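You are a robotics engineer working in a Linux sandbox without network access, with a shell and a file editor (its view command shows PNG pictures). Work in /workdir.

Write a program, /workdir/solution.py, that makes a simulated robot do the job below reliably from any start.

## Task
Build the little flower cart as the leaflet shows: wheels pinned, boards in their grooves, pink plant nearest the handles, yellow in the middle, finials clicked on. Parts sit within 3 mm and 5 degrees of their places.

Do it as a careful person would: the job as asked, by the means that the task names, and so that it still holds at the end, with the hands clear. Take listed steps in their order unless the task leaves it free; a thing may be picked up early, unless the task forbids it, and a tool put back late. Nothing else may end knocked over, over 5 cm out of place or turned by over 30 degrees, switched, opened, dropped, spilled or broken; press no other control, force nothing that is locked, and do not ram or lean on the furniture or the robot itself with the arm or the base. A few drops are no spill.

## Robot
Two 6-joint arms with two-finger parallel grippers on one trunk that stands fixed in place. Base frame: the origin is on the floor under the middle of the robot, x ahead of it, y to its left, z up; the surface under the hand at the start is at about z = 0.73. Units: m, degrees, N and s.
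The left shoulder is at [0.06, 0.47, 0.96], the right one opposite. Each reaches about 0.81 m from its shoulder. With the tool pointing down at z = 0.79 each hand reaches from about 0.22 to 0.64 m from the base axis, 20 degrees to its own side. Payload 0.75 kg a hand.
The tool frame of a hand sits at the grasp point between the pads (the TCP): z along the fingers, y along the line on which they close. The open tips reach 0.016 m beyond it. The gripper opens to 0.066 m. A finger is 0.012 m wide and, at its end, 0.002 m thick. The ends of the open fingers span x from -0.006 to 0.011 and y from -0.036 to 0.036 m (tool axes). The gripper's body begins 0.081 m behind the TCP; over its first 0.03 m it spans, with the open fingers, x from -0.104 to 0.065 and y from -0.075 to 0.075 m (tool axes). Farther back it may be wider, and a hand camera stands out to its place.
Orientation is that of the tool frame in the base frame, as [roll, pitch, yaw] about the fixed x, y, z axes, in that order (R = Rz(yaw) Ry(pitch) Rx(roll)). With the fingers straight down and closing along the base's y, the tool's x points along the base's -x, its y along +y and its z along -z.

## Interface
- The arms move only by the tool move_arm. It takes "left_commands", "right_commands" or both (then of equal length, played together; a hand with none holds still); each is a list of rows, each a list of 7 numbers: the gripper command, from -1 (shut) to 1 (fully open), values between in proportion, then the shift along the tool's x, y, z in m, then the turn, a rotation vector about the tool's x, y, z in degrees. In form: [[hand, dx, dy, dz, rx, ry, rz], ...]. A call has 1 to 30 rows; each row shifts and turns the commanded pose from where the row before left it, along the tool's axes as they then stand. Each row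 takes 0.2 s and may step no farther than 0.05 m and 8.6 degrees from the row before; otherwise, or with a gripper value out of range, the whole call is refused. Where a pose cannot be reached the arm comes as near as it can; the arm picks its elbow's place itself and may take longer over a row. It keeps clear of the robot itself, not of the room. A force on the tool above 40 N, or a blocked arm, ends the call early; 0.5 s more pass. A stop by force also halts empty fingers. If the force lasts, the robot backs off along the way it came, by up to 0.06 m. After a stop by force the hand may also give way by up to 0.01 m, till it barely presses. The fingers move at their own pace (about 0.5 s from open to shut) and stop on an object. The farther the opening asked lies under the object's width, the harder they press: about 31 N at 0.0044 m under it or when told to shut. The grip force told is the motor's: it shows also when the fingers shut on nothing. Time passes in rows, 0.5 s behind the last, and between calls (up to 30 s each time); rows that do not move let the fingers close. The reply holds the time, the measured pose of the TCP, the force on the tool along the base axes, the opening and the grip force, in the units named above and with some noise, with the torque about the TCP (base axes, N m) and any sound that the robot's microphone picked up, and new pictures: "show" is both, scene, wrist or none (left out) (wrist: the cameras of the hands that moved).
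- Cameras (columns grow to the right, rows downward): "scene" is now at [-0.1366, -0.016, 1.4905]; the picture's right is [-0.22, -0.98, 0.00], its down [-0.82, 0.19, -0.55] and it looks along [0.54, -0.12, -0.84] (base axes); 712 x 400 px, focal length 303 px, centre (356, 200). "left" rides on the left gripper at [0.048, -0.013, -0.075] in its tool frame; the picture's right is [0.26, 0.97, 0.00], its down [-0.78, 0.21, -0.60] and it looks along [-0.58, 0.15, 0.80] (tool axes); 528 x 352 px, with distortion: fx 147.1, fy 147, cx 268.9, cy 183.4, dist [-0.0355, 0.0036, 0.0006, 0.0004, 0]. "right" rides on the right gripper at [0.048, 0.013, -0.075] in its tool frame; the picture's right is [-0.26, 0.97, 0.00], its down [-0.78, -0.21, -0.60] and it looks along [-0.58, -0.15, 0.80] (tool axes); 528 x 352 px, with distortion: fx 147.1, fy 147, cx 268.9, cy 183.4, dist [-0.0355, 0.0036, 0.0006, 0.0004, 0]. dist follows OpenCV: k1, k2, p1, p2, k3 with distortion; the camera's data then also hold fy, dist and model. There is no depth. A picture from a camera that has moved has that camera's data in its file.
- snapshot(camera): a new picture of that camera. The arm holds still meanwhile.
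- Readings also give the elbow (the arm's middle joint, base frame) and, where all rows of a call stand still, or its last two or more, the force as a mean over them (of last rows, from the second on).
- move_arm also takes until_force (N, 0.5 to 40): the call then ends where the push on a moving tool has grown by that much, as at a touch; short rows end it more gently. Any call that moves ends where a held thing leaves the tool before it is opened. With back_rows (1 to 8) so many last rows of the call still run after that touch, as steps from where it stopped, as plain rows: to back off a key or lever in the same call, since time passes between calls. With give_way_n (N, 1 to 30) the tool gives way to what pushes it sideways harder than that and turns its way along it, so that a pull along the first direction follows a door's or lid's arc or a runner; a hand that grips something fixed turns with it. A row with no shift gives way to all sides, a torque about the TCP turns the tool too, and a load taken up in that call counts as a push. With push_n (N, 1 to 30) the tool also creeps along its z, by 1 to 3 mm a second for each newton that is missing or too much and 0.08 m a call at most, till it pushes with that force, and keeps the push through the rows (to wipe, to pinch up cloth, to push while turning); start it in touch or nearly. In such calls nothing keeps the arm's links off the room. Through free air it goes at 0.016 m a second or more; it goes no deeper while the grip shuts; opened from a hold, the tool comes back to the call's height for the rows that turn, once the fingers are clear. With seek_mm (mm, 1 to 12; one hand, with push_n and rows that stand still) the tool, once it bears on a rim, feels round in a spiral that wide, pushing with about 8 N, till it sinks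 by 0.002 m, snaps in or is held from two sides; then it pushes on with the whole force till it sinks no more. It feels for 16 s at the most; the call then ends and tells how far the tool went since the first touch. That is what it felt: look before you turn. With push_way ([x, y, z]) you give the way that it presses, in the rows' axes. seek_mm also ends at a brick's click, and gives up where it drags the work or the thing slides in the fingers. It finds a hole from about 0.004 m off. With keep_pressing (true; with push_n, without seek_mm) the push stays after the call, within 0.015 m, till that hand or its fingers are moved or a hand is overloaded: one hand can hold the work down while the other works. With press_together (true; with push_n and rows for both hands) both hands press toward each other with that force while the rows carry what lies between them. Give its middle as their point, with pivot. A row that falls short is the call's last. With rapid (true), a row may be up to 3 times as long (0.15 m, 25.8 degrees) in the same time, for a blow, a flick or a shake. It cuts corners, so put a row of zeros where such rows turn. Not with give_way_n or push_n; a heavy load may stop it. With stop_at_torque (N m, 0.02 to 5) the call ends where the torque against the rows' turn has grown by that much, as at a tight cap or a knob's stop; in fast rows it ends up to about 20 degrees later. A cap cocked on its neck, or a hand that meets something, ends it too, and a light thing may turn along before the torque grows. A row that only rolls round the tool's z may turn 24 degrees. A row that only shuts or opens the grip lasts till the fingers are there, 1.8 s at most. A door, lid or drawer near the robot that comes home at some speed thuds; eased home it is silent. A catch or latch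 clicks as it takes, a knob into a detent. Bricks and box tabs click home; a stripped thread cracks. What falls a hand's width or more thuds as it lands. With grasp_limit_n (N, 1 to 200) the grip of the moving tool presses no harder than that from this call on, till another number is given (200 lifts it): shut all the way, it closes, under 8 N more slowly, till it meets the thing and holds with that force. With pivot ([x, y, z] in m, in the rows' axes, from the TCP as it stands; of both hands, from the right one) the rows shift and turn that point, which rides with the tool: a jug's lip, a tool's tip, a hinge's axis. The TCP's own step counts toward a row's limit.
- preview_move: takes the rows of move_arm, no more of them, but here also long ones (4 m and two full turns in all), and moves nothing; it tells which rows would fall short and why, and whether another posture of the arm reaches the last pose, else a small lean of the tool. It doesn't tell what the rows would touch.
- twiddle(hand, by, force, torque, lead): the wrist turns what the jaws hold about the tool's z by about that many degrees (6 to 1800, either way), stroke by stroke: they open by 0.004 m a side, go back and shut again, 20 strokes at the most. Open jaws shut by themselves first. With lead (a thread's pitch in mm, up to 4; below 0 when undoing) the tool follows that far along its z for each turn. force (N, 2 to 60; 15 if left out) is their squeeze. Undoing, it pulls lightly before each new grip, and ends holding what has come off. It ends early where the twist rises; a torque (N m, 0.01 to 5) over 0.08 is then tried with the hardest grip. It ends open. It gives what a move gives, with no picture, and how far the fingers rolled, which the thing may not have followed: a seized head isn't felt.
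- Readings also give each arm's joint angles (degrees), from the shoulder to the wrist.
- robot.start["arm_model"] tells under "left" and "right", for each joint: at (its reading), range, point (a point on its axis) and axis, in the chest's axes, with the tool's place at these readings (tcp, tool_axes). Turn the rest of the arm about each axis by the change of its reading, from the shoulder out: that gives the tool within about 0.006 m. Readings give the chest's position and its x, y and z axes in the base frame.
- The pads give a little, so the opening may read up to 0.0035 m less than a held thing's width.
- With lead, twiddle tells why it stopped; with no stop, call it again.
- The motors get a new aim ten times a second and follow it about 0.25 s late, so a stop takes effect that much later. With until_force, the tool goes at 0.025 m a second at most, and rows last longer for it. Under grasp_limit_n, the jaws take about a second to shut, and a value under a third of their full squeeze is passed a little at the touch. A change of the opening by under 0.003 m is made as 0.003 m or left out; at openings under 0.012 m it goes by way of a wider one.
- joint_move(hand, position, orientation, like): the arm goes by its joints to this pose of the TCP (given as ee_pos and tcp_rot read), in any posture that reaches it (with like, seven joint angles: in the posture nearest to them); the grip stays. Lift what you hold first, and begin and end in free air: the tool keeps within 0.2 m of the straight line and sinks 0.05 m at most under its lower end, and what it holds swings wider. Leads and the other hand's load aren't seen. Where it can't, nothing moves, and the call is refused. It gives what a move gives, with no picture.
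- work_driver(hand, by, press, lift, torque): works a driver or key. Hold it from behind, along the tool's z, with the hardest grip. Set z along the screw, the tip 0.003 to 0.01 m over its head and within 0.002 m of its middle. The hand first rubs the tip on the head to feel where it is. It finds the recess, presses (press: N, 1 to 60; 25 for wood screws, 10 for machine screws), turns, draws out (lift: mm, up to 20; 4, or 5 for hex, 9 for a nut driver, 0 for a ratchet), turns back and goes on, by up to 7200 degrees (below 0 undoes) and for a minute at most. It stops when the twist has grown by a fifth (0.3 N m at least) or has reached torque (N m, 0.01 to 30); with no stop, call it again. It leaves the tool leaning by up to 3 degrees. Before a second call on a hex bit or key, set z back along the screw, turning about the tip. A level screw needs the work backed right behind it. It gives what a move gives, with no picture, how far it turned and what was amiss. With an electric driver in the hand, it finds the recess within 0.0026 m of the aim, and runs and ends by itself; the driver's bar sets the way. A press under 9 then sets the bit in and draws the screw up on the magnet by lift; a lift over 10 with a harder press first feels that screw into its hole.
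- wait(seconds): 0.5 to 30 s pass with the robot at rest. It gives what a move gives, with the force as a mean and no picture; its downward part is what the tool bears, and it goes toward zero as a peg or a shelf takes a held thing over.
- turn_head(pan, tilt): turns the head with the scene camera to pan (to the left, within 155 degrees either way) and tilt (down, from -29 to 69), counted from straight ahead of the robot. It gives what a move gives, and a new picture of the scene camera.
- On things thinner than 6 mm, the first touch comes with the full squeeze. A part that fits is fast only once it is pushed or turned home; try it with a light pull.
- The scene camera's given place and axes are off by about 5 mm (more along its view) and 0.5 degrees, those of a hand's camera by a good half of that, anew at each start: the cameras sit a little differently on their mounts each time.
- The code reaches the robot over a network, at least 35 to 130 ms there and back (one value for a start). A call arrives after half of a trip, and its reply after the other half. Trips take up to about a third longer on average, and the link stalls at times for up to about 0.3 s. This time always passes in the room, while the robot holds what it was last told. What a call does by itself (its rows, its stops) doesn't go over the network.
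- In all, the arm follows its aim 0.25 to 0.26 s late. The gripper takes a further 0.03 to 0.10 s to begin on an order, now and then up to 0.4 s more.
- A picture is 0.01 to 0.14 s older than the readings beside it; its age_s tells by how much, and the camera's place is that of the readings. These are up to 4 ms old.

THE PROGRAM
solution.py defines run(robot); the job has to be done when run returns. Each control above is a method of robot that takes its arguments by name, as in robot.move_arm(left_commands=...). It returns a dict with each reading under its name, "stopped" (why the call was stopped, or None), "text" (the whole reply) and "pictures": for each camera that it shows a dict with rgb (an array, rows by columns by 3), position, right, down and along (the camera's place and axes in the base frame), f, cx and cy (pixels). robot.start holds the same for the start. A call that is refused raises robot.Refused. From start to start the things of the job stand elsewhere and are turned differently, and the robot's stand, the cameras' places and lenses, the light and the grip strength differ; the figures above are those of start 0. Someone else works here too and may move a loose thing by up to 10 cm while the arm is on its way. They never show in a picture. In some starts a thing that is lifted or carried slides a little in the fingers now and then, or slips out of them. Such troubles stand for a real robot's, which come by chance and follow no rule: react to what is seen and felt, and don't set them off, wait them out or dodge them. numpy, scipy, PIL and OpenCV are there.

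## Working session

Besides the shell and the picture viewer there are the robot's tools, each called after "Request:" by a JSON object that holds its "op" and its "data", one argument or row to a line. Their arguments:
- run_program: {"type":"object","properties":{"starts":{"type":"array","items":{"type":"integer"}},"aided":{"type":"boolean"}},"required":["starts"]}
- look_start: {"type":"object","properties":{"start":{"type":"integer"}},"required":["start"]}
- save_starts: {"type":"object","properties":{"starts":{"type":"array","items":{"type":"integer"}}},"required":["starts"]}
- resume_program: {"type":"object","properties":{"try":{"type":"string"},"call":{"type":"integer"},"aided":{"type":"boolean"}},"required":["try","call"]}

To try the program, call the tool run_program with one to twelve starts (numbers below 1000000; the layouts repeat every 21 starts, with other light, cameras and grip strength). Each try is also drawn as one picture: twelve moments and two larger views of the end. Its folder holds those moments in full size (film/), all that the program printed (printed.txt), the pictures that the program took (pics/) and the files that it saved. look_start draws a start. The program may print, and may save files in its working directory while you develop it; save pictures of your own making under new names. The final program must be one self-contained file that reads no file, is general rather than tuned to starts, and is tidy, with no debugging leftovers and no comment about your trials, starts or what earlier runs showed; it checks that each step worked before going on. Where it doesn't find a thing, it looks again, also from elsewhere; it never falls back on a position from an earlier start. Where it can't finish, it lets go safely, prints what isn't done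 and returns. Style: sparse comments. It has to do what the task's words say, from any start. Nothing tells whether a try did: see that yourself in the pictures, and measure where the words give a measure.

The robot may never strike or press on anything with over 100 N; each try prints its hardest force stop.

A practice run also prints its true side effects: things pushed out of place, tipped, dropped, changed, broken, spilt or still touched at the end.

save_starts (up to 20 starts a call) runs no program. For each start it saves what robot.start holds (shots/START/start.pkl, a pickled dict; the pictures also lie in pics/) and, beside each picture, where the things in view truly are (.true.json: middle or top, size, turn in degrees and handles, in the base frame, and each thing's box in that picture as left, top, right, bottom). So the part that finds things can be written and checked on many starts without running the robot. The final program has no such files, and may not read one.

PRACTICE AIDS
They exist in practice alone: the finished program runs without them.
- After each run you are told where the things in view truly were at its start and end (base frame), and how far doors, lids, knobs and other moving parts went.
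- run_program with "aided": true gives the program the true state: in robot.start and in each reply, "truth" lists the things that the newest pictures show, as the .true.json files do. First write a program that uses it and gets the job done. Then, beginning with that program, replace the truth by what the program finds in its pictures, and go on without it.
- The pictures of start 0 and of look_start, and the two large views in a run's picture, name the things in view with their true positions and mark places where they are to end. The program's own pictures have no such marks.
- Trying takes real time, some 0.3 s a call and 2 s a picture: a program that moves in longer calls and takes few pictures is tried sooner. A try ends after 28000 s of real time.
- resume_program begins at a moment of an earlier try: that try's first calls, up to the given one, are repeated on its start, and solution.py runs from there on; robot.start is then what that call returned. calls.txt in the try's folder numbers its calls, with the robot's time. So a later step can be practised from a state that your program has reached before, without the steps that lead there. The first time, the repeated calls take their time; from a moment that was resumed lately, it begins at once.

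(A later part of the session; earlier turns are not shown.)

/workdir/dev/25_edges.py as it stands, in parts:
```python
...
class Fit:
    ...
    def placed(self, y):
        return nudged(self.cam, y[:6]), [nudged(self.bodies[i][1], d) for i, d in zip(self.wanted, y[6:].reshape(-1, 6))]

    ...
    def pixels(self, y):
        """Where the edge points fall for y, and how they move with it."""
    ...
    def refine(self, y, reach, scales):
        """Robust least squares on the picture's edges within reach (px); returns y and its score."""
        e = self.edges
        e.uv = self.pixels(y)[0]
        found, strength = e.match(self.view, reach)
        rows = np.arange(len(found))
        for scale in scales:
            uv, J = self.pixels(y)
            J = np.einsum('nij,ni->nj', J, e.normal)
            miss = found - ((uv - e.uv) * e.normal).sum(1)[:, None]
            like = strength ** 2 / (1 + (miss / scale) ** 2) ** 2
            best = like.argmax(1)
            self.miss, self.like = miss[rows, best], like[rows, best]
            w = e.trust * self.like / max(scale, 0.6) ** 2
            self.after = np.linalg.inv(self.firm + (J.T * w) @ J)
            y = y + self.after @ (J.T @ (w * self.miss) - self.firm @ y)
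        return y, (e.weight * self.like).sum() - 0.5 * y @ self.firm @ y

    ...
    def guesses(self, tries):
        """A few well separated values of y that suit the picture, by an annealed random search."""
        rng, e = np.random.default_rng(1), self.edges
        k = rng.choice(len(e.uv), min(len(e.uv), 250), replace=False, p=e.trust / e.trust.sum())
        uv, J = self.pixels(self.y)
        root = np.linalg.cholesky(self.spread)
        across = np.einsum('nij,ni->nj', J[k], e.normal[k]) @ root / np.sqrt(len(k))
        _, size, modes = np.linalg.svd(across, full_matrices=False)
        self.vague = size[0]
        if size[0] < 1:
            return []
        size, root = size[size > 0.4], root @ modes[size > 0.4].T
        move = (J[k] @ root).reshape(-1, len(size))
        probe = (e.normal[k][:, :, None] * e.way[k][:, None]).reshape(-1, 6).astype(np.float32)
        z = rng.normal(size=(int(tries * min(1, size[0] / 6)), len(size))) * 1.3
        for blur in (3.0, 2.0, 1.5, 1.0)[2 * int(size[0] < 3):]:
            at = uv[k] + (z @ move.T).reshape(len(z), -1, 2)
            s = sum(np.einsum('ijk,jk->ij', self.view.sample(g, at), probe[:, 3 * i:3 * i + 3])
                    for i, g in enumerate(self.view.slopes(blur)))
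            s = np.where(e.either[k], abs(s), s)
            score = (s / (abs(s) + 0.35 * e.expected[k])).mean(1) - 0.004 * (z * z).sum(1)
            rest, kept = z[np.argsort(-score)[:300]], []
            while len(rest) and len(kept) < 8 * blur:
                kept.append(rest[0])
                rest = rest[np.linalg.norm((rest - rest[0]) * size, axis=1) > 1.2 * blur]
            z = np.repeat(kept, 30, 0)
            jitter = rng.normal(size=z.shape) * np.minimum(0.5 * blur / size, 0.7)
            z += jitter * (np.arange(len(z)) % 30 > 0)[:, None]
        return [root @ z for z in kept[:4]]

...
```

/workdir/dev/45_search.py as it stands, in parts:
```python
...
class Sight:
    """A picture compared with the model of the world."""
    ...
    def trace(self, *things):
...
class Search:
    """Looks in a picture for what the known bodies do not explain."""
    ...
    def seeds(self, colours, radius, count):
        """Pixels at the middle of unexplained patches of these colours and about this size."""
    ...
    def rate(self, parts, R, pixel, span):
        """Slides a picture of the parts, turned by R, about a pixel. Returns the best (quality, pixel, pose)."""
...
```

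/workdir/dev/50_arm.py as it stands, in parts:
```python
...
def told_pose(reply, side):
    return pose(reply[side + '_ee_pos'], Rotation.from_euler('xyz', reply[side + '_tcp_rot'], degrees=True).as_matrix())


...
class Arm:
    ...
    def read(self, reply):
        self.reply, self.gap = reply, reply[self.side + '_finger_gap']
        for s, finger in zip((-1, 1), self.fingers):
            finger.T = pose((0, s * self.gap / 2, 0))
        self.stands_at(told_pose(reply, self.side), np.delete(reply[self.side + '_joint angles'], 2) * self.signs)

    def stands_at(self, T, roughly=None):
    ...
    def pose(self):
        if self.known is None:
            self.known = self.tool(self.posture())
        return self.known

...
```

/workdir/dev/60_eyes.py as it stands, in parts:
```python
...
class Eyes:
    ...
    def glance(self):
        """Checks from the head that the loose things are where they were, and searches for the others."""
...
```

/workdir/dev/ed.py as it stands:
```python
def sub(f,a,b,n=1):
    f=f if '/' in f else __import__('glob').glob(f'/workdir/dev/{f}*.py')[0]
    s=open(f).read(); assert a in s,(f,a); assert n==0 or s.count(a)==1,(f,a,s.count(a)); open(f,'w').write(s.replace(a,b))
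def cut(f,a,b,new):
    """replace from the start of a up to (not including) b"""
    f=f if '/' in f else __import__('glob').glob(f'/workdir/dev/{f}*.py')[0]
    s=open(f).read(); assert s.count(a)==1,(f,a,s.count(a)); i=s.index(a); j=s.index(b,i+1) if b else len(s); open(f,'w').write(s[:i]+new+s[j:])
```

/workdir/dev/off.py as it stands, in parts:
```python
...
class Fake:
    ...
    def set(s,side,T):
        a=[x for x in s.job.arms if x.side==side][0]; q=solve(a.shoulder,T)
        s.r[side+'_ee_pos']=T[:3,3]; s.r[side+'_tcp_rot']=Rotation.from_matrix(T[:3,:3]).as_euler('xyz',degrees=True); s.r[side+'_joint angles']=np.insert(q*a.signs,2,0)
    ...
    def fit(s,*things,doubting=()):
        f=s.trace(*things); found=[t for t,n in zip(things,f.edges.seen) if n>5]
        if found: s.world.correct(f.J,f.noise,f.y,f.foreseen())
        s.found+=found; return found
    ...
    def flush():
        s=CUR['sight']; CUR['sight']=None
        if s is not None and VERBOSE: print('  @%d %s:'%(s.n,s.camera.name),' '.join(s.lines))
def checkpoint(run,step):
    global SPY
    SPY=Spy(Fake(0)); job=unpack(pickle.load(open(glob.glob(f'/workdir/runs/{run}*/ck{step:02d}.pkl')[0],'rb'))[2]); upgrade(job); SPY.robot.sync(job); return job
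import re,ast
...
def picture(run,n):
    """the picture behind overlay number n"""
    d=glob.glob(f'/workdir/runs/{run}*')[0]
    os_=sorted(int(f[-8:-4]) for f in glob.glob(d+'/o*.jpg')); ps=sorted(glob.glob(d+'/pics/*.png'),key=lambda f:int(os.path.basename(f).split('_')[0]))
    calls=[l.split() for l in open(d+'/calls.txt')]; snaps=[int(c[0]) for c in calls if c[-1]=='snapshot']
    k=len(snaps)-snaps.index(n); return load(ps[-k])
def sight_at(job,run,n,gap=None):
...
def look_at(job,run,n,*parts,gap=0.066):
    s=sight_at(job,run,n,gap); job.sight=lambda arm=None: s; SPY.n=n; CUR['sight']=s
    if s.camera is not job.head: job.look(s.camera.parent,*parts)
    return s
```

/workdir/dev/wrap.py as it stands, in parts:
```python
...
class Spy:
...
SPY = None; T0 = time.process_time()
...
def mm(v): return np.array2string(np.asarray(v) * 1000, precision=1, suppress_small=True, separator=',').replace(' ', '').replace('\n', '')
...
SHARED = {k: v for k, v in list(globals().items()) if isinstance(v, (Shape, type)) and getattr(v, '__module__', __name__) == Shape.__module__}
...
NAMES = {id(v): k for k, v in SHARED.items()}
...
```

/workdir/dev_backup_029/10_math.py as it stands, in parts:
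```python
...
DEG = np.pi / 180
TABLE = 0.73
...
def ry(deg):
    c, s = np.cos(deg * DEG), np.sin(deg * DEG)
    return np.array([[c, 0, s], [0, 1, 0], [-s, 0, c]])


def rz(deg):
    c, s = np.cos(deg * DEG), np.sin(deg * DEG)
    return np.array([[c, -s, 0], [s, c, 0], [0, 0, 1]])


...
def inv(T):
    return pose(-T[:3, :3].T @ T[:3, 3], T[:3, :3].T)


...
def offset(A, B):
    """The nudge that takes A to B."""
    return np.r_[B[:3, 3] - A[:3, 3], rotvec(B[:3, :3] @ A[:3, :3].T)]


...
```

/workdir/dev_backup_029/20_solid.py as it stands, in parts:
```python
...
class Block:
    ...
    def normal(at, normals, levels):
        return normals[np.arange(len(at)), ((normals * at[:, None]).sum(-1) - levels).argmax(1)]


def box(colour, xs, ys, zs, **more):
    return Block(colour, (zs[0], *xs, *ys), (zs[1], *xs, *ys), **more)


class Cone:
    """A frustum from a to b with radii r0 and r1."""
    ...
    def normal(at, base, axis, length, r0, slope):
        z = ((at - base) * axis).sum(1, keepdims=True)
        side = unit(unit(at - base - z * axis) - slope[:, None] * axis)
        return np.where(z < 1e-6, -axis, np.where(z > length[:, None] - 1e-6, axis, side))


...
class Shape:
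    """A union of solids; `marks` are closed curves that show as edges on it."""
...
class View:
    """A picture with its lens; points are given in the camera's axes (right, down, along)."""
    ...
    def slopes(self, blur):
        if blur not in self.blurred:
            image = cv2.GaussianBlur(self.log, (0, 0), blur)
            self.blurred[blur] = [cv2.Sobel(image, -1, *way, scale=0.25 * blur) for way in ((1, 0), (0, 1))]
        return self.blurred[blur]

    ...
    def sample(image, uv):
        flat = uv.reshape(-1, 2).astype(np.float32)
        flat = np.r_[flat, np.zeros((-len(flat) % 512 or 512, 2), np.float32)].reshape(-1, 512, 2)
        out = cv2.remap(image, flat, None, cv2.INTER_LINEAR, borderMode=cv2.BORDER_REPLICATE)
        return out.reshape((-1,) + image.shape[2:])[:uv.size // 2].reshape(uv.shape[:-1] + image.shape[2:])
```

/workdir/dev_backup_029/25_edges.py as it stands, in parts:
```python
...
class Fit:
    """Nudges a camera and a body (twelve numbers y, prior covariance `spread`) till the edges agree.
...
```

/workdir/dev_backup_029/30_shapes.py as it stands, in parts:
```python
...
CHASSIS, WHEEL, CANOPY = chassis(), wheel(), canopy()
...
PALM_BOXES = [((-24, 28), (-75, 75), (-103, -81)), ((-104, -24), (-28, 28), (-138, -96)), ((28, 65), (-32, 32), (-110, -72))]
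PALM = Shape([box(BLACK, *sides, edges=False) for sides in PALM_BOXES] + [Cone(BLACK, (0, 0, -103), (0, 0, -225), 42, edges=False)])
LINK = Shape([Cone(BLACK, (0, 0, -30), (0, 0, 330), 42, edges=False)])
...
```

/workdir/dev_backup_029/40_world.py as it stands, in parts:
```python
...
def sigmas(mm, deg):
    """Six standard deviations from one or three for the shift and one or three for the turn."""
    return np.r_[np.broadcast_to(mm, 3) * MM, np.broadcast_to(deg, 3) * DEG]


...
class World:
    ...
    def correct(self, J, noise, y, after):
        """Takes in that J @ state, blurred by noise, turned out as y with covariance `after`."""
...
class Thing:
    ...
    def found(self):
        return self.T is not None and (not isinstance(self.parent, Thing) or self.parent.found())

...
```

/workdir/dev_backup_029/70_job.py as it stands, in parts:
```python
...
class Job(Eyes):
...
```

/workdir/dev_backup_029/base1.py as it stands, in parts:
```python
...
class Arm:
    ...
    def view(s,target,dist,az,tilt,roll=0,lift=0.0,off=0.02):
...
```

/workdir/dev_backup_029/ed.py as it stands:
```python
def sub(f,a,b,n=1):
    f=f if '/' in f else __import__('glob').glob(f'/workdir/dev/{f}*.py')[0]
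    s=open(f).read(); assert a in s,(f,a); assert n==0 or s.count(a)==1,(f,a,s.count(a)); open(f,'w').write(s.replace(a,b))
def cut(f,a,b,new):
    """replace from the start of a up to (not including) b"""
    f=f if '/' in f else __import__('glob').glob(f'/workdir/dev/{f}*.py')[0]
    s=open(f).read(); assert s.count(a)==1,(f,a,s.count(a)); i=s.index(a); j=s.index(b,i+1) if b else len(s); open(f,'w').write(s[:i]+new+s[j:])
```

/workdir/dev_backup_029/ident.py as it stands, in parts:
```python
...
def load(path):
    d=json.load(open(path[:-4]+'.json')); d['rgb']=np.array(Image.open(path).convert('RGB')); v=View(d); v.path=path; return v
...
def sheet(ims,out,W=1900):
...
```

View /workdir/pics/a.png

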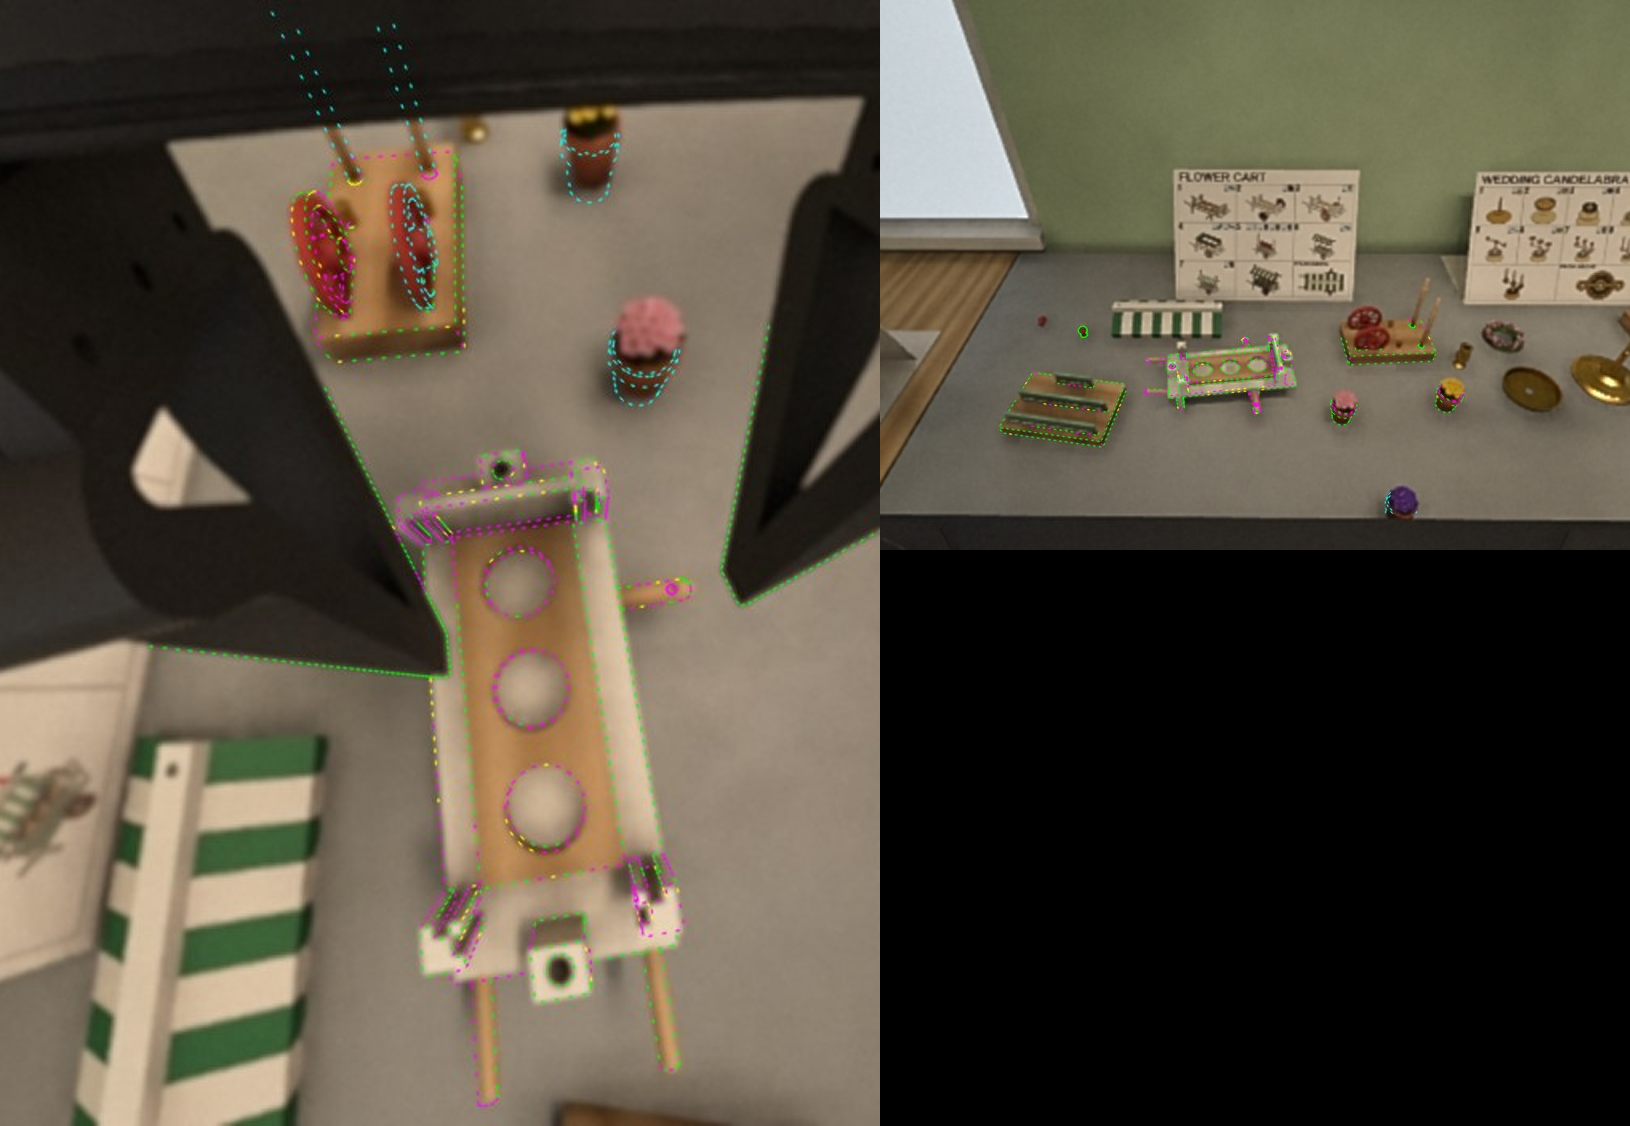

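```bash
cd /workdir && cat > /tmp/t2.py <<'EOF'
exec(open('/workdir/dev/off.py').read())
os.chdir('/tmp')
f=Search.find
def g(s,parts,rests,near=None):
    r=f(s,parts,rests,near); print(NAMES.get(id(parts[0][0])),[(round(q,2),mm(T[:2,3])) for q,T in r[:4]]); return r
Search.find=g
run='029_start2'
job=checkpoint(run,0); job.leaflet.T=None
v=picture(run,10); job.head.set(None,v.told,sigmas(5,0.5)); s=look_at(job,run,10); job.glance()
S=Search(s); seeds=S.seeds({GREEN},CANOPY.radius,6); print(seeds)
for sd in seeds: print([(round(S.rate([(CANOPY,pose())],rz(y),sd,0.5)[0],2)) for y in (75,90,105)])
Image.fromarray((np.r_[S.odd,S.hued,S.bench*1.0]*255).astype(np.uint8)).save('/workdir/pics/a.png')
for n in (15,19,23): look_at(job,run,n); flush()
a=job.arms[1]; s=sight_at(job,run,30,0.066); s.fit(*a.fingers)
marks=[job.cart,job.racks[0]]+job.parts[2:4]
for extra in (0,3,10,20):
    P=job.world.P.copy(); job.world.P[a.k_drift,a.k_drift]+=np.diag(sigmas(extra,extra*0.2)**2)
    for tries in (2500,10000):
        F=s.trace(*marks).run(tries); print(extra,tries,F.matches.round(2),round(F.score),mm(F.y[:3]),(F.y[3:6]/DEG).round(1),round(F.y@F.firm@F.y,1),round(F.vague,1))
    job.world.P=P
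EOF
OMP_NUM_THREADS=1 python /tmp/t2.py 2>&1 | grep -v "^#\|^  @"
```

```text
WHEEL_RACK [(np.float64(0.58), '[595.6,-311.7]'), (np.float64(0.27), '[408.9,331.7]'), (np.float64(0.26), '[407.7,333.2]')]
BOARD_RACK [(np.float64(0.51), '[425.8,340.4]')]
CANOPY []
CHASSIS [(np.float64(0.31), '[480.3,24.3]'), (np.float64(0.3), '[482.3,25.7]')]
Ppink [(np.float64(0.56), '[410.1,-186.8]'), (np.float64(0.56), '[410.2,-186.3]'), (np.float64(0.21), '[438.7,-393.7]')]
Pyellow [(np.float64(0.43), '[438.2,-391.3]'), (np.float64(0.43), '[438.8,-391.]')]
Ppurple [(np.float64(0.47), '[222.6,-248.3]')]
FINIAL [(np.float64(0.0), '[626.2,355.3]')]
FINIAL []
[array([338., 212.]), array([295., 212.])]
[np.float64(-0.12), np.float64(-0.1), np.float64(-0.1)]
[np.float64(-0.16), np.float64(-0.14), np.float64(-0.15)]
0 2500 [0.56 0.73 0.38 0.32] 67 [-1.6,0.5,6.5] [2.3 0.3 1.6] 1.7 10.1
0 10000 [0.55 0.72 0.45 0.32] 67 [-1.6,0.5,6.5] [2.3 0.3 1.6] 1.7 10.1
3 2500 [0.62 0.78 0.54 0.49] 74 [-3.8,-0.9,6.6] [ 2.6 -0.3  1.6] 2.7 10.2
3 10000 [0.62 0.78 0.62 0.49] 74 [-4.5,-1.1,6.3] [ 2.7 -0.6  1.6] 4.0 10.2
10 2500 [0.65 0.95 0.72 0.93] 98 [-11.9,-5.6,5.8] [ 3.4 -2.   1.4] 2.9 11.4
10 10000 [0.65 0.95 0.72 0.93] 99 [-11.9,-5.6,5.8] [ 3.4 -2.   1.4] 2.9 11.4
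20 2500 [0.66 0.95 0.66 0.93] 101 [-12.9,-6.3,5.7] [ 3.4 -2.2  1.4] 1.3 14.7
20 10000 [0.66 0.95 0.73 0.93] 101 [-12.9,-6.3,5.7] [ 3.4 -2.1  1.4] 1.3 14.7
```

View /workdir/pics/a.png

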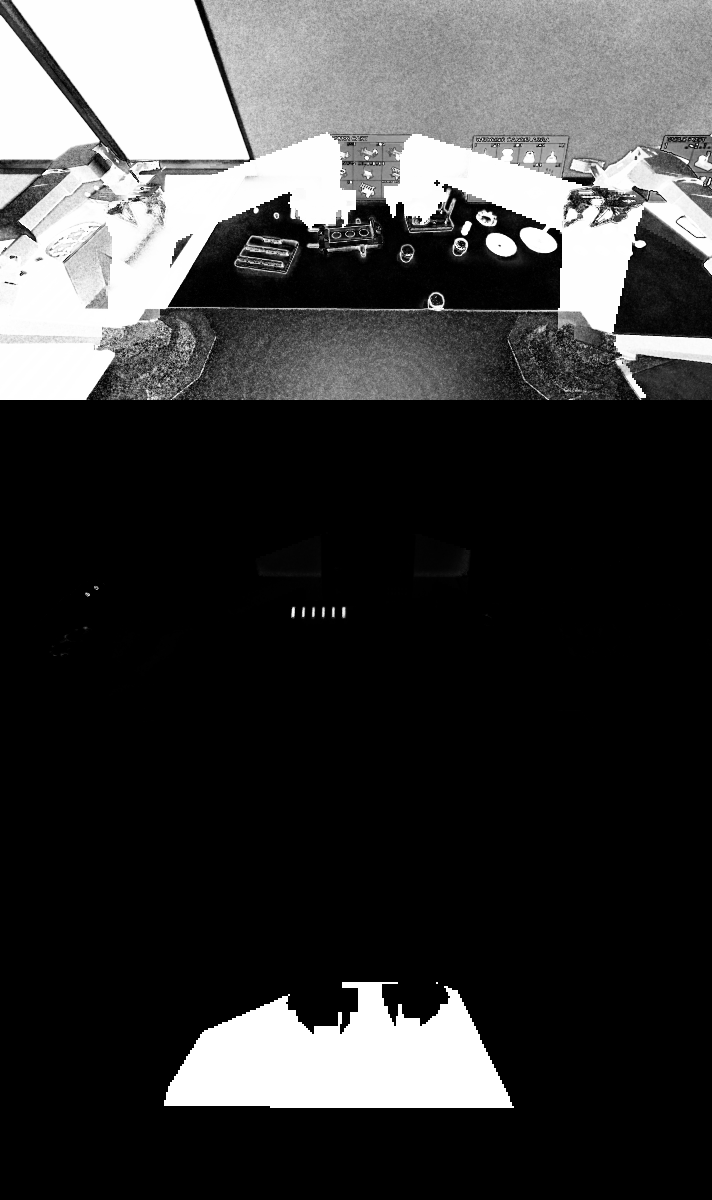

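```bash
cd /workdir && cat > /tmp/b1.py <<'EOF'
exec(open('/workdir/dev/off.py').read())
os.chdir('/tmp'); LOGF=open('/dev/null','w')
cases=[]
for run in ('029_start2','029_start0','029_start4'):
    d=glob.glob(f'/workdir/runs/{run}*')[0]; ns=sorted(int(f[-8:-4]) for f in glob.glob(d+'/o*.jpg')); end=pickle.load(open(d+'/ck01.pkl','rb'))[0]
    job=checkpoint(run,0); job.leaflet.T=None
    for a in job.arms: a.stands_at(pose(a.shoulder*(1,1.17,1)+(0.24,0,0.09),ry(180)))
    ns=[n for n in ns if n<=end]
    for i,n in enumerate(ns):
        v=picture(run,n)
        if i==0:
            job.head.set(None,v.told,sigmas(5,0.5)); s=look_at(job,run,n); job.glance(); job.leaflet.set(None,pose((0.76,0,TABLE)),sigmas(1,1)); continue
        if i==4: a=job.arms[0]; a.stands_at(pose(a.shoulder*(1,1.17,1)+(0.24,0,0.09),ry(180)))
        s=sight_at(job,run,n,0.066); a=s.camera.parent; s.fit(*a.fingers)
        marks=[p for p in job.racks+job.parts if p.found() and p.shape.radius>0.03]
        marks=list(itertools.compress(marks,s.trace(*marks).edges.seen>6))
        F0=s.trace(*marks)
        P=job.world.P.copy(); job.world.P[a.k_drift,a.k_drift]+=np.diag(sigmas(10,2)**2); F=s.trace(*marks).run(8000); job.world.P=P
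        F0.y=F.y; F0.trace(); y,sc=F0.refine(F.y,2,(1,0.8,0.6)); F0.y=y
        print(run,n,[m.name[:5] for m in marks],F.matches.round(2),'maha',round(y@F0.firm@y,1),(F0.J[:6]@job.world.P@F0.J[:6].T).diagonal()[:3]**.5*1000)
        cam,poses=F0.placed(y); bodies=[(sh,poses[F0.wanted.index(i)] if i in F0.wanted else cam@inv(F0.cam)@T if i in F0.riders else T) for i,(sh,T) in enumerate(F0.bodies)]
        cases.append((v.path,cam,[(NAMES.get(id(sh)),T) for sh,T in bodies],F0.wanted,F0.spread,F0.riders))
        job.world.correct(F0.J,F0.noise,y,F0.after)
        print('   offsets',a.offsets.round(1),'drift',mm(a.drift[:3]))
pickle.dump(cases,open('/tmp/cases.pkl','wb'))
EOF
OMP_NUM_THREADS=1 python /tmp/b1.py
```

```text
029_start2 15 ['wheel', 'board', 'canop', 'chass', 'wheel', 'wheel', 'side ', 'side ', 'tail '] [0.97 0.72 0.87 0.71 0.41 0.67 0.88 0.86 0.86] maha 9.4 [10.13448012  9.67181193 11.72041051]
   offsets [-0.3  0.5 -0.9 -1.1  2.3  1. ] drift [0.4,-0.4,0.2]
029_start2 19 ['board', 'canop', 'chass', 'side ', 'side ', 'tail '] [0.67 0.84 0.44 0.65 0.73 0.56] maha 4.3 [3.61589633 2.59384384 1.40593639]
   offsets [-0.   0.4 -0.9 -1.3  2.7  1.4] drift [-0.1,-0.6,0.5]
029_start2 23 ['wheel', 'board', 'canop', 'chass', 'pink ', 'yello', 'wheel', 'wheel', 'side ', 'side ', 'tail '] [0.97 0.75 0.93 0.74 0.93 0.87 0.47 0.65 0.48 0.78 0.81] maha 3.3 [3.10968435 2.06674373 0.96614058]
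   offsets [-0.1  0.2 -0.5 -1.3  2.7  1.2] drift [-0.3,-0.1,0.9]
029_start2 30 ['wheel', 'canop', 'chass', 'pink ', 'yello', 'wheel', 'pole', 'wheel', 'pole'] [0.94 0.93 0.65 0.8  0.93 0.54 0.06 0.65 0.05] maha 29.0 [10.95129627  8.62084765 14.23690745]
   offsets [ 0.1 -1.   1.4  1.4 -2.8 -2.4] drift [-1.,-1.1,-0.3]
029_start2 35 ['wheel', 'canop', 'pole', 'wheel', 'pole'] [0.95 0.08 0.63 0.53 0.8 ] maha 6.6 [1.71437434 2.11279435 1.56143823]
   offsets [-0.1 -1.1  1.9  1.8 -3.6 -3.1] drift [-0.8,-0.6,-0.5]
029_start2 39 ['wheel', 'canop', 'chass', 'wheel', 'pole', 'wheel', 'pole'] [0.9  0.   0.02 0.48 0.97 0.67 0.89] maha 2.6 [2.04626918 1.83452919 0.93442989]
   offsets [-0.1 -0.8  1.4  1.8 -3.4 -3.2] drift [-0.3,-0.5,-0.7]
029_start0 14 ['wheel', 'board', 'canop', 'chass', 'pink ', 'wheel', 'pole', 'wheel', 'pole', 'side ', 'side '] [0.94 0.75 0.93 0.76 0.64 0.66 1.   0.71 1.   0.84 0.78] maha 1.7 [10.72176576  9.64205681 11.78859127]
   offsets [-0.   0.1 -0.4  0.3  0.4  1.3] drift [0.1,-0.2,0.1]
029_start0 18 ['board', 'canop', 'side ', 'side ', 'tail '] [0.73 0.98 0.82 0.82 0.54] maha 3.4 [3.13168585 2.62648641 1.3028133 ]
   offsets [-0.  -0.2 -0.   0.4  0.4  1.4] drift [-0.1,-0.4,-0.2]
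029_start0 22 ['wheel', 'board', 'canop', 'chass', 'yello', 'purpl', 'wheel', 'wheel', 'side ', 'side ', 'tail '] [0.62 0.74 0.98 0.78 0.96 0.9  0.71 0.67 0.48 0.71 0.69] maha 2.5 [2.85564347 2.09965082 0.94837179]
   offsets [ 0.  -0.2  0.1  0.3  0.4  1.5] drift [-0.2,-0.2,0.1]
029_start0 30 ['wheel', 'canop', 'chass', 'pink ', 'yello', 'purpl', 'wheel', 'pole', 'pole'] [0.99 0.99 0.8  0.87 0.91 0.92 0.61 0.63 0.8 ] maha 5.9 [10.66494318  8.64131716 13.646623  ]
   offsets [-0.3 -0.7  0.7  2.1 -2.1  4. ] drift [-0.3,-0.3,-0.1]
029_start0 34 ['wheel', 'wheel', 'pole', 'wheel', 'pole'] [0.97 0.73 0.73 0.58 0.84] maha 4.4 [1.70863226 2.02936145 1.37260315]
   offsets [-0.4 -0.6  0.8  2.4 -2.5  3.8] drift [-0.1,-0.2,-0.8]
029_start0 38 ['wheel', 'canop', 'purpl', 'wheel', 'pole', 'wheel', 'pole'] [0.95 0.44 0.33 0.59 0.97 0.67 0.88] maha 1.7 [1.68771515 1.85380014 0.95227986]
   offsets [-0.4 -0.5  0.7  2.4 -2.5  3.8] drift [0.2,0.2,-0.7]
029_start4 14 ['board', 'canop', 'chass', 'pink ', 'yello', 'side ', 'side ', 'tail '] [0.87 0.89 0.7  0.85 0.76 0.81 0.84 0.79] maha 0.9 [10.33453289  8.77545978 11.31434065]
   offsets [ 0.  -0.2 -0.3 -1.1  0.2 -0.1] drift [0.,-0.,0.]
029_start4 19 ['board', 'canop', 'side ', 'side ', 'tail '] [0.73 0.92 0.71 0.81 0.57] maha 3.0 [3.73128975 2.57322315 1.42732247]
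   offsets [ 0.  -0.5  0.2 -0.9  0.   0.2] drift [-0.1,0.,-0.3]
029_start4 24 ['board', 'canop', 'chass', 'pink ', 'side ', 'side ', 'tail '] [0.33 0.98 0.65 0.76 0.74 0.86 0.78] maha 2.8 [2.78259387 2.02187202 1.02842827]
   offsets [-0.  -0.5  0.3 -0.8  0.1  0.2] drift [-0.4,-0.1,-0.3]
029_start4 31 ['wheel', 'canop', 'chass', 'yello', 'purpl', 'wheel', 'pole', 'wheel', 'pole'] [0.93 0.96 0.81 0.93 0.93 0.67 0.72 0.72 0.8 ] maha 5.4 [11.83382749  8.53752476 12.73522786]
   offsets [-1.5 -0.3  0.3  3.2  1.4  2.6] drift [0.,-0.2,-0.]
029_start4 36 ['wheel', 'chass', 'yello', 'purpl', 'wheel', 'pole', 'wheel', 'pole'] [0.97 0.85 0.93 0.48 0.65 0.55 0.59 0.84] maha 6.3 [2.56340833 2.0807636  1.35812329]
   offsets [-1.3  0.  -0.2  3.   1.7  3.1] drift [0.5,-0.1,-0.9]
029_start4 41 ['wheel', 'canop', 'pink ', 'purpl', 'wheel', 'pole', 'wheel', 'pole'] [0.89 0.68 0.56 0.53 0.5  0.9  0.45 0.73] maha 1.8 [1.53323119 1.84673102 1.21258137]
   offsets [-1.4 -0.  -0.2  3.2  1.5  3.1] drift [0.2,0.1,-0.6]
```

```bash
cd /workdir && cat > /tmp/t3.py <<'EOF'
exec(open('/workdir/dev/off.py').read())
for s in range(20):
    st=pickle.load(open(f'/workdir/shots/{s}/start.pkl','rb')); SPY=Spy(Fake(s)); job=Job(SPY); out=''
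    for a in job.arms:
        v=View(st['pictures'][a.side]); M=inv(told_pose(st,a.side))@v.told; d=offset(a.mount,M)
        S=Sight(job.world,a.camera,v); S.lines=[];S.Es=[]; S.fit(*a.fingers); e=offset(a.mount,a.camera.T)
        out+=' %s told %s %s fit %s %s %s f%.0f'%(a.side[0],mm(d[:3]),(d[3:]/DEG).round(1),mm(e[:3]),(e[3:]/DEG).round(1),S.lines,v.f[0])
    print(s,out)
ims=[np.array(Image.open(f'/workdir/shots/{s}/pics/000_{h}.png').convert('RGB'))[::-1,::-1][::2,::2] for s in range(12) for h in ('left','right')]
sheet(ims,'/workdir/pics/a.png',1600)
EOF
OMP_NUM_THREADS=1 python /tmp/t3.py
```

```text
0  l told [-0.3,-0.2,1.] [-0.1 -0.   0. ] fit [1.8,3.3,3.3] [-0.1  0.2 -0.2] ['f0.91'] f147 r told [0.1,0.2,-0.9] [-0.2  0.  -0. ] fit [0.,1.2,0.2] [-0.2  0.   0.2] ['f0.93'] f147
1  l told [-0.1,0.8,1.2] [0. 0. 0.] fit [-0.1,-2.7,-0.5] [-0.1  0.1  0.1] ['f1.00'] f147 r told [0.4,-0.1,-0.6] [-0.1 -0.  -0. ] fit [4.6,2.,-4.5] [-0.1  0.2  0.1] ['f0.95'] f147
2  l told [0.2,0.6,1.1] [-0.  -0.  -0.1] fit [2.1,3.2,-0.2] [-0.   0.1 -0.2] ['f0.93'] f147 r told [0.3,-0.3,-0.4] [-0.1 -0.  -0.1] fit [1.9,1.2,-4.4] [ 0.2  0.  -0.2] ['f0.92'] f147
3  l told [-0.2,-0.3,1.1] [0.1 0.  0.1] fit [1.3,0.3,-1.9] [ 0.1 -0.1 -0.2] ['f0.95'] f147 r told [0.1,-0.2,-0.8] [-0.1  0.1 -0. ] fit [-2.5,0.4,0.8] [ 0.   0.  -0.1] ['f0.97'] f147
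4  l told [-0.5,-0.1,0.9] [0.1 0.1 0. ] fit [-2.3,-0.9,2.6] [-0.   0.2  0.1] ['f0.97'] f147 r told [0.1,0.2,-1.1] [-0.   0.1 -0.1] fit [-0.2,-0.,2.9] [ 0.2  0.  -0.1] ['f0.96'] f147
5  l told [-0.5,0.8,0.8] [ 0.1 -0.   0.1] fit [-2.2,0.6,1.6] [-0.   0.   0.1] ['f0.97'] f147 r told [0.4,-0.1,-0.5] [-0.1 -0.1  0.1] fit [-2.3,0.6,4.7] [-0.1  0.2 -0.1] ['f0.93'] f147
6  l told [0.6,0.9,1.] [ 0.1 -0.1  0. ] fit [-1.5,-1.9,1.9] [0.  0.  0.1] ['f0.97'] f147 r told [0.6,-0.3,-0.4] [-0.  -0.1 -0. ] fit [4.,3.3,-5.8] [ 0.1  0.1 -0.1] ['f0.96'] f147
7  l told [-0.3,0.7,1.] [0.1 0.  0. ] fit [-0.3,-0.2,-3.] [0.  0.1 0.2] ['f0.99'] f147 r told [0.3,0.1,-0.7] [ 0.   0.  -0.1] fit [0.8,0.9,-2.9] [ 0. -0.  0.] ['f0.98'] f147
8  l told [-0.2,-0.3,0.9] [ 0.  -0.1 -0. ] fit [3.1,-1.9,-4.8] [-0.1  0.1  0. ] ['f0.98'] f147 r told [-0.1,-0.1,-0.8] [-0.1  0.  -0.1] fit [-0.9,1.2,0.2] [-0.2  0.2  0.1] ['f1.00'] f147
9  l told [0.8,-0.2,1.3] [-0.   0.  -0.1] fit [-0.8,-2.3,0.5] [0.  0.  0.1] ['f0.94'] f147 r told [0.2,-0.7,-1.1] [-0.1 -0.  -0.1] fit [1.8,-2.6,1.4] [ 0.1  0.1 -0. ] ['f0.95'] f147
10  l told [0.2,-0.6,1.] [ 0.1 -0.   0. ] fit [-0.9,-1.8,0.6] [0.1 0.1 0.1] ['f0.99'] f147 r told [0.1,-0.1,-0.6] [-0.  0.  0.] fit [0.,1.,2.8] [-0.1 -0.  -0. ] ['f0.99'] f147
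11  l told [-0.1,-0.3,0.6] [0.  0.1 0.1] fit [2.3,1.8,0.8] [-0.   0.1 -0. ] ['f0.95'] f147 r told [0.1,0.1,-0.5] [-0.  0.  0.] fit [2.4,0.3,-3.] [ 0.2 -0.  -0.1] ['f0.95'] f147
12  l told [-0.4,0.9,1.1] [ 0.1 -0.  -0. ] fit [-0.6,1.1,0.3] [ 0.   0.  -0.1] ['f0.99'] f147 r told [0.3,-0.2,-1.2] [-0.1  0.1 -0.1] fit [3.3,-0.4,-4.] [-0.   0.   0.1] ['f0.94'] f147
13  l told [0.9,-0.,1.1] [0.1 0.  0.1] fit [1.,0.2,-0.5] [-0.1  0.  -0.1] ['f0.95'] f147 r told [-0.1,-0.5,-0.6] [-0.   0.1  0. ] fit [-2.4,0.1,2.4] [0.1 0.  0. ] ['f0.94'] f147
14  l told [-0.1,-0.4,0.9] [-0.  -0.1  0. ] fit [-0.6,-0.4,0.1] [-0.1 -0.   0.2] ['f0.96'] f147 r told [-0.1,0.,-0.6] [-0.1 -0.1  0. ] fit [1.6,0.8,-2.3] [0.  0.1 0. ] ['f0.92'] f147
15  l told [0.9,1.,1.2] [-0.  0. -0.] fit [1.2,-1.1,1.8] [ 0.1  0.1 -0. ] ['f0.92'] f147 r told [0.4,-0.4,-0.8] [-0.2  0.1 -0.2] fit [1.8,-0.4,-0.6] [-0.   0.1  0.2] ['f0.96'] f147
16  l told [-0.3,-0.1,1.1] [ 0.  0. -0.] fit [2.2,-0.2,-2.4] [-0.1  0.2 -0. ] ['f0.96'] f147 r told [0.3,0.3,-0.7] [-0.   0.  -0.1] fit [-2.9,0.9,1.5] [-0.1  0.  -0. ] ['f0.97'] f147
17  l told [-0.2,-0.6,1.2] [ 0.1 -0.  -0. ] fit [-0.5,-1.4,2.4] [0.  0.  0.1] ['f0.94'] f147 r told [-0.1,-0.,-1.] [ 0.   0.  -0.1] fit [0.5,-0.4,1.7] [-0.  0.  0.] ['f0.97'] f147
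18  l told [0.9,0.4,1.] [0.  0.  0.1] fit [-2.2,1.,4.3] [-0.2  0.1  0.1] ['f0.97'] f147 r told [-0.2,-0.4,-0.5] [-0.1  0.1 -0. ] fit [-0.1,-1.6,0.8] [ 0.2  0.2 -0. ] ['f0.95'] f147
19  l told [0.3,-0.6,1.3] [-0.   0.1  0.1] fit [0.6,-0.1,1.1] [-0.1  0.   0. ] ['f0.98'] f147 r told [-0.2,-0.4,-0.6] [-0.2  0.1  0.1] fit [-2.3,-2.2,5.1] [ 0.   0.2 -0.1] ['f0.97'] f147
```

View /workdir/pics/a.png

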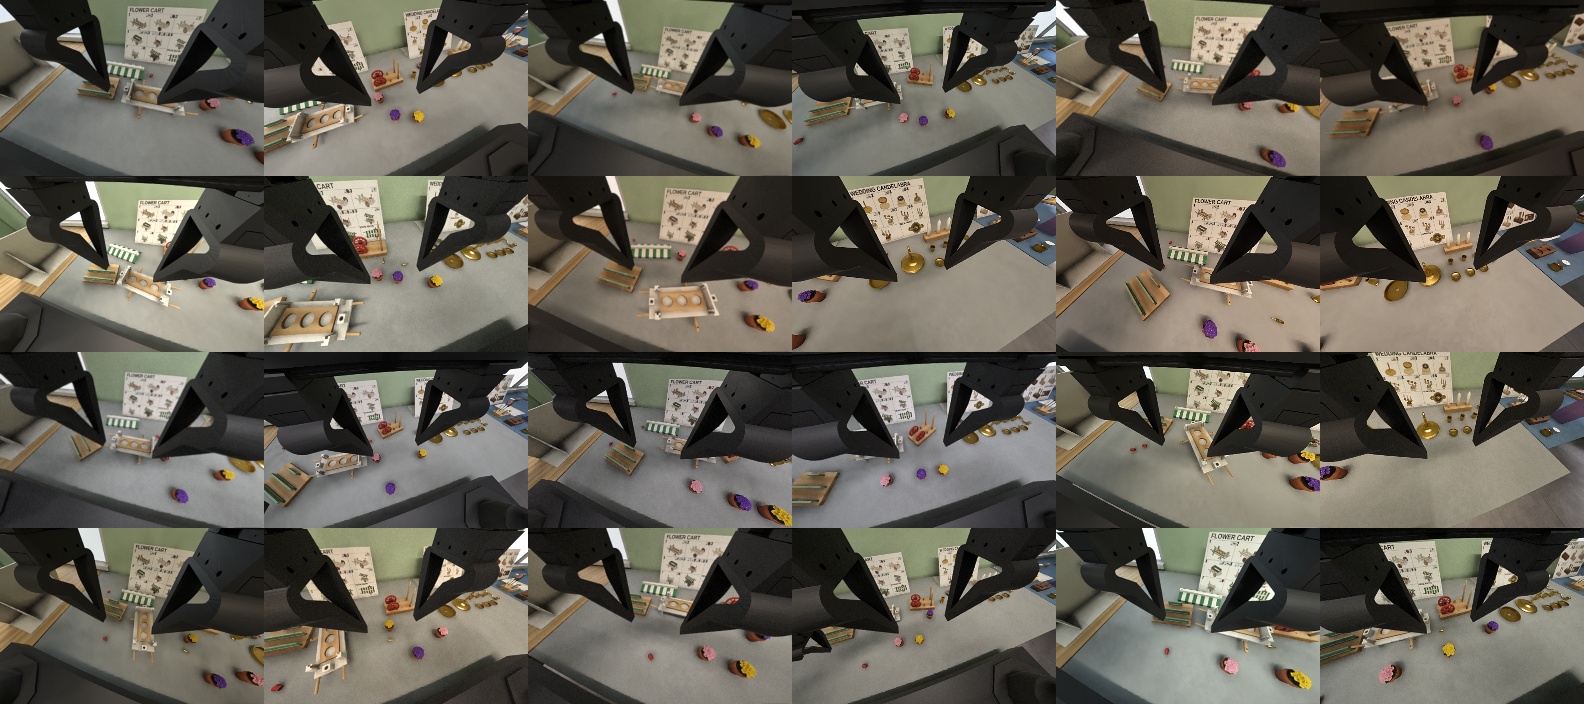

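```bash
cd /workdir && python - <<'EOF'
exec(open('/workdir/dev/ed.py').read())
sub('30','''PALM = Shape([box(BLACK, *sides, edges=False) for sides in PALM_BOXES] + [Cone(BLACK, (0, 0, -103), (0, 0, -225), 42, edges=False)])''',
'''PALM = Shape([*(box(BLACK, *sides, edges=False) for sides in PALM_BOXES), box(BLACK, (15, 28), (-70, 70), (-81, -73), edges=False),
              Cone(BLACK, (0, 0, -103), (0, 0, -225), 42, edges=False)])''')
EOF
OMP_NUM_THREADS=1 python /tmp/b1.py | grep -A1 start2 | head -14
cat > /tmp/b2.py <<'EOF'
exec(open('/workdir/dev/off.py').read())
cases=pickle.load(open('/tmp/cases.pkl','rb'))
if len(sys.argv)>1: exec(open(sys.argv[1]).read())
tot=[];t0=time.time()
for ci,(path,cam,bodies,wanted,spread,riders) in enumerate(cases):
    if ci%3: continue
    v=load(path); bodies=[(SHARED[n],T) for n,T in bodies]; ref=Fit(v,cam,bodies,wanted,spread,riders); uv0=ref.pixels(ref.y)[0]
    rng=np.random.default_rng(ci); res=[]
    for k in range(10):
        d=np.linalg.cholesky(spread)@rng.normal(size=len(spread))*1.5
        c,poses=ref.placed(d); B=[(sh,poses[wanted.index(i)] if i in wanted else c@inv(cam)@T if i in riders else T) for i,(sh,T) in enumerate(bodies)]
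        F=Fit(v,c,B,wanted,spread,riders).run(); c2,p2=F.placed(F.y)
        y=np.concatenate([offset(cam,c2)]+[offset(bodies[i][1],p) for i,p in zip(wanted,p2)])
        err=np.abs(((ref.pixels(y)[0]-uv0)*ref.edges.normal).sum(1)); res.append(np.average(err>1,weights=ref.edges.trust))
    print(ci,np.round(res,2)); tot+=res
print('fail',np.mean(np.array(tot)>0.15),'partial',np.mean(np.array(tot)>0.05),'time',(time.time()-t0)/len(tot))
EOF
OMP_NUM_THREADS=1 python /tmp/b2.py
```

```text
029_start2 15 ['wheel', 'board', 'canop', 'chass', 'wheel', 'wheel', 'side ', 'side ', 'tail '] [0.97 0.72 0.87 0.71 0.41 0.67 0.88 0.86 0.86] maha 9.4 [10.13448012  9.67181193 11.72041051]
   offsets [-0.3  0.5 -0.9 -1.1  2.3  1. ] drift [0.4,-0.4,0.2]
029_start2 19 ['board', 'canop', 'chass', 'side ', 'side ', 'tail '] [0.67 0.84 0.44 0.65 0.73 0.56] maha 4.3 [3.61589633 2.59384384 1.40593639]
   offsets [-0.   0.4 -0.9 -1.3  2.7  1.4] drift [-0.1,-0.6,0.5]
029_start2 23 ['wheel', 'board', 'canop', 'chass', 'pink ', 'wheel', 'side ', 'side ', 'tail '] [0.97 0.75 0.93 0.76 0.93 0.67 0.47 0.79 0.8 ] maha 3.3 [3.10968435 2.06674373 0.96614058]
   offsets [-0.1  0.2 -0.5 -1.3  2.7  1.2] drift [-0.3,-0.1,0.9]
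029_start2 30 ['wheel', 'canop', 'chass', 'pink ', 'yello', 'wheel', 'wheel'] [0.93 0.93 0.64 0.66 1.   0.45 0.64] maha 27.8 [10.95129627  8.62084765 14.23690745]
   offsets [ 0.1 -1.   1.4  1.3 -2.8 -2.3] drift [-0.9,-1.,-0.3]
029_start2 35 ['wheel', 'pole', 'wheel', 'pole'] [0.96 0.62 0.54 0.77] maha 6.9 [1.72590277 2.20548088 1.61170025]
   offsets [-0.1 -1.   1.8  1.7 -3.5 -3.1] drift [-0.8,-0.6,-0.6]
029_start2 39 ['wheel', 'wheel', 'pole', 'wheel', 'pole'] [0.89 0.47 0.96 0.66 0.89] maha 2.6 [2.076367   1.92024052 0.94028682]
   offsets [-0.1 -0.7  1.3  1.7 -3.4 -3.1] drift [-0.3,-0.5,-0.8]
0 [0.16 0.13 0.35 0.21 0.38 0.07 0.48 0.16 0.14 0.09]
3 [0.06 0.04 0.04 0.01 0.   0.01 0.59 1.   0.08 0.05]
6 [0.54 0.12 0.16 0.13 0.13 0.12 0.3  0.13 0.06 0.08]
9 [0.07 0.06 0.04 0.98 0.13 0.12 0.02 0.95 0.06 0.97]
12 [0.17 0.96 0.4  0.08 0.23 0.19 0.19 0.04 0.15 0.09]
15 [0.11 0.08 0.08 0.05 0.02 0.06 0.11 0.05 0.11 0.04]
fail 0.3333333333333333 partial 0.8 time 0.45871351957321166
```

```bash
cd /workdir && sed -i 's/weights=ref.edges.trust))/weights=ref.edges.trust*np.array([bodies[i][0].radius>0.095 for i in wanted])[ref.edges.owner]))/' /tmp/b2.py && cat > /tmp/v1.py <<'EOF'
def guesses(self, tries):
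        rng, e = np.random.default_rng(1), self.edges
        k = rng.choice(len(e.uv), min(len(e.uv), 250), replace=False, p=e.trust / e.trust.sum())
        uv, J = self.pixels(self.y)
        root = np.linalg.cholesky(self.spread)
        across = np.einsum('nij,ni->nj', J[k], e.normal[k]) @ root / np.sqrt(len(k))
        _, size, modes = np.linalg.svd(across, full_matrices=False)
        self.vague = size[0]
        if size[0] < 1:
            return []
        size, root = size[size > 0.4], root @ modes[size > 0.4].T
        move = (J[k] @ root).reshape(-1, len(size))
        probe = (e.normal[k][:, :, None] * e.way[k][:, None]).reshape(-1, 6).astype(np.float32)
        blurs = [blur for blur in BL if blur < max(size[0] * 0.7, 1.6)]
        z = rng.normal(size=(int(tries * min(1, size[0] / 6)), len(size))) * 1.5 * (size > min(blurs[0] / 2, size[0] / 3))
        for blur in blurs:
            at = uv[k] + (z @ move.T).reshape(len(z), -1, 2)
            s = sum(np.einsum('ijk,jk->ij', self.view.sample(g, at), probe[:, 3 * i:3 * i + 3])
                    for i, g in enumerate(self.view.slopes(blur)))
            s = np.where(e.either[k], abs(s), s)
            score = (s / (abs(s) + 0.35 * e.expected[k])).mean(1) - PEN * (z * z).sum(1)
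            rest, kept = z[np.argsort(-score)[:300]], []
            while len(rest) and len(kept) < 6 * blur:
                kept.append(rest[0])
                rest = rest[np.linalg.norm((rest - rest[0]) * size, axis=1) > 1.0 * blur]
            z = np.repeat(kept, 40, 0)
            jitter = rng.normal(size=z.shape) * np.minimum(0.6 * blur / size, 0.7) * (rng.random(z.shape) < size / blur)
            z += jitter * (np.arange(len(z)) % 40 > 0)[:, None]
        return [root @ z for z in kept[:4]]
Fit.guesses=guesses
BL=(4,4,3,3,2,2,1.5,1.5,1); PEN=0.002
EOF
(OMP_NUM_THREADS=1 python /tmp/b2.py > /tmp/o0.txt &  OMP_NUM_THREADS=1 python /tmp/b2.py /tmp/v1.py > /tmp/o1.txt; wait); cat /tmp/o0.txt /tmp/o1.txt
```

```text
0 [0.09 0.11 0.38 0.12 0.22 0.07 0.4  0.08 0.   0.01]
3 [0.   0.   0.   0.   0.   0.02 0.67 1.   0.   0.  ]
6 [0.52 0.   0.06 0.   0.06 0.   0.28 0.   0.   0.  ]
9 [0.   0.   0.   0.99 0.   0.   0.   0.96 0.   0.99]
12 [0.   0.94 0.33 0.   0.13 0.1  0.   0.   0.07 0.  ]
15 [0. 0. 0. 0. 0. 0. 0. 0. 0. 0.]
fail 0.2 partial 0.36666666666666664 time 0.45417442321777346
0 [0.09 0.45 0.37 0.12 0.1  0.59 0.07 0.07 0.   0.01]
3 [0.   0.   0.   0.64 0.   0.02 0.67 0.   0.   0.  ]
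6 [0.52 0.   0.06 0.   0.06 0.   0.28 0.   0.   0.  ]
9 [0.   0.   0.   0.99 0.   0.   0.   0.   0.   0.  ]
12 [0.   0.   0.33 0.01 0.25 0.1  0.   0.   0.06 0.  ]
15 [0. 0. 0. 0. 0. 0. 0. 0. 0. 0.]
fail 0.16666666666666666 partial 0.31666666666666665 time 0.5016222755114238
```

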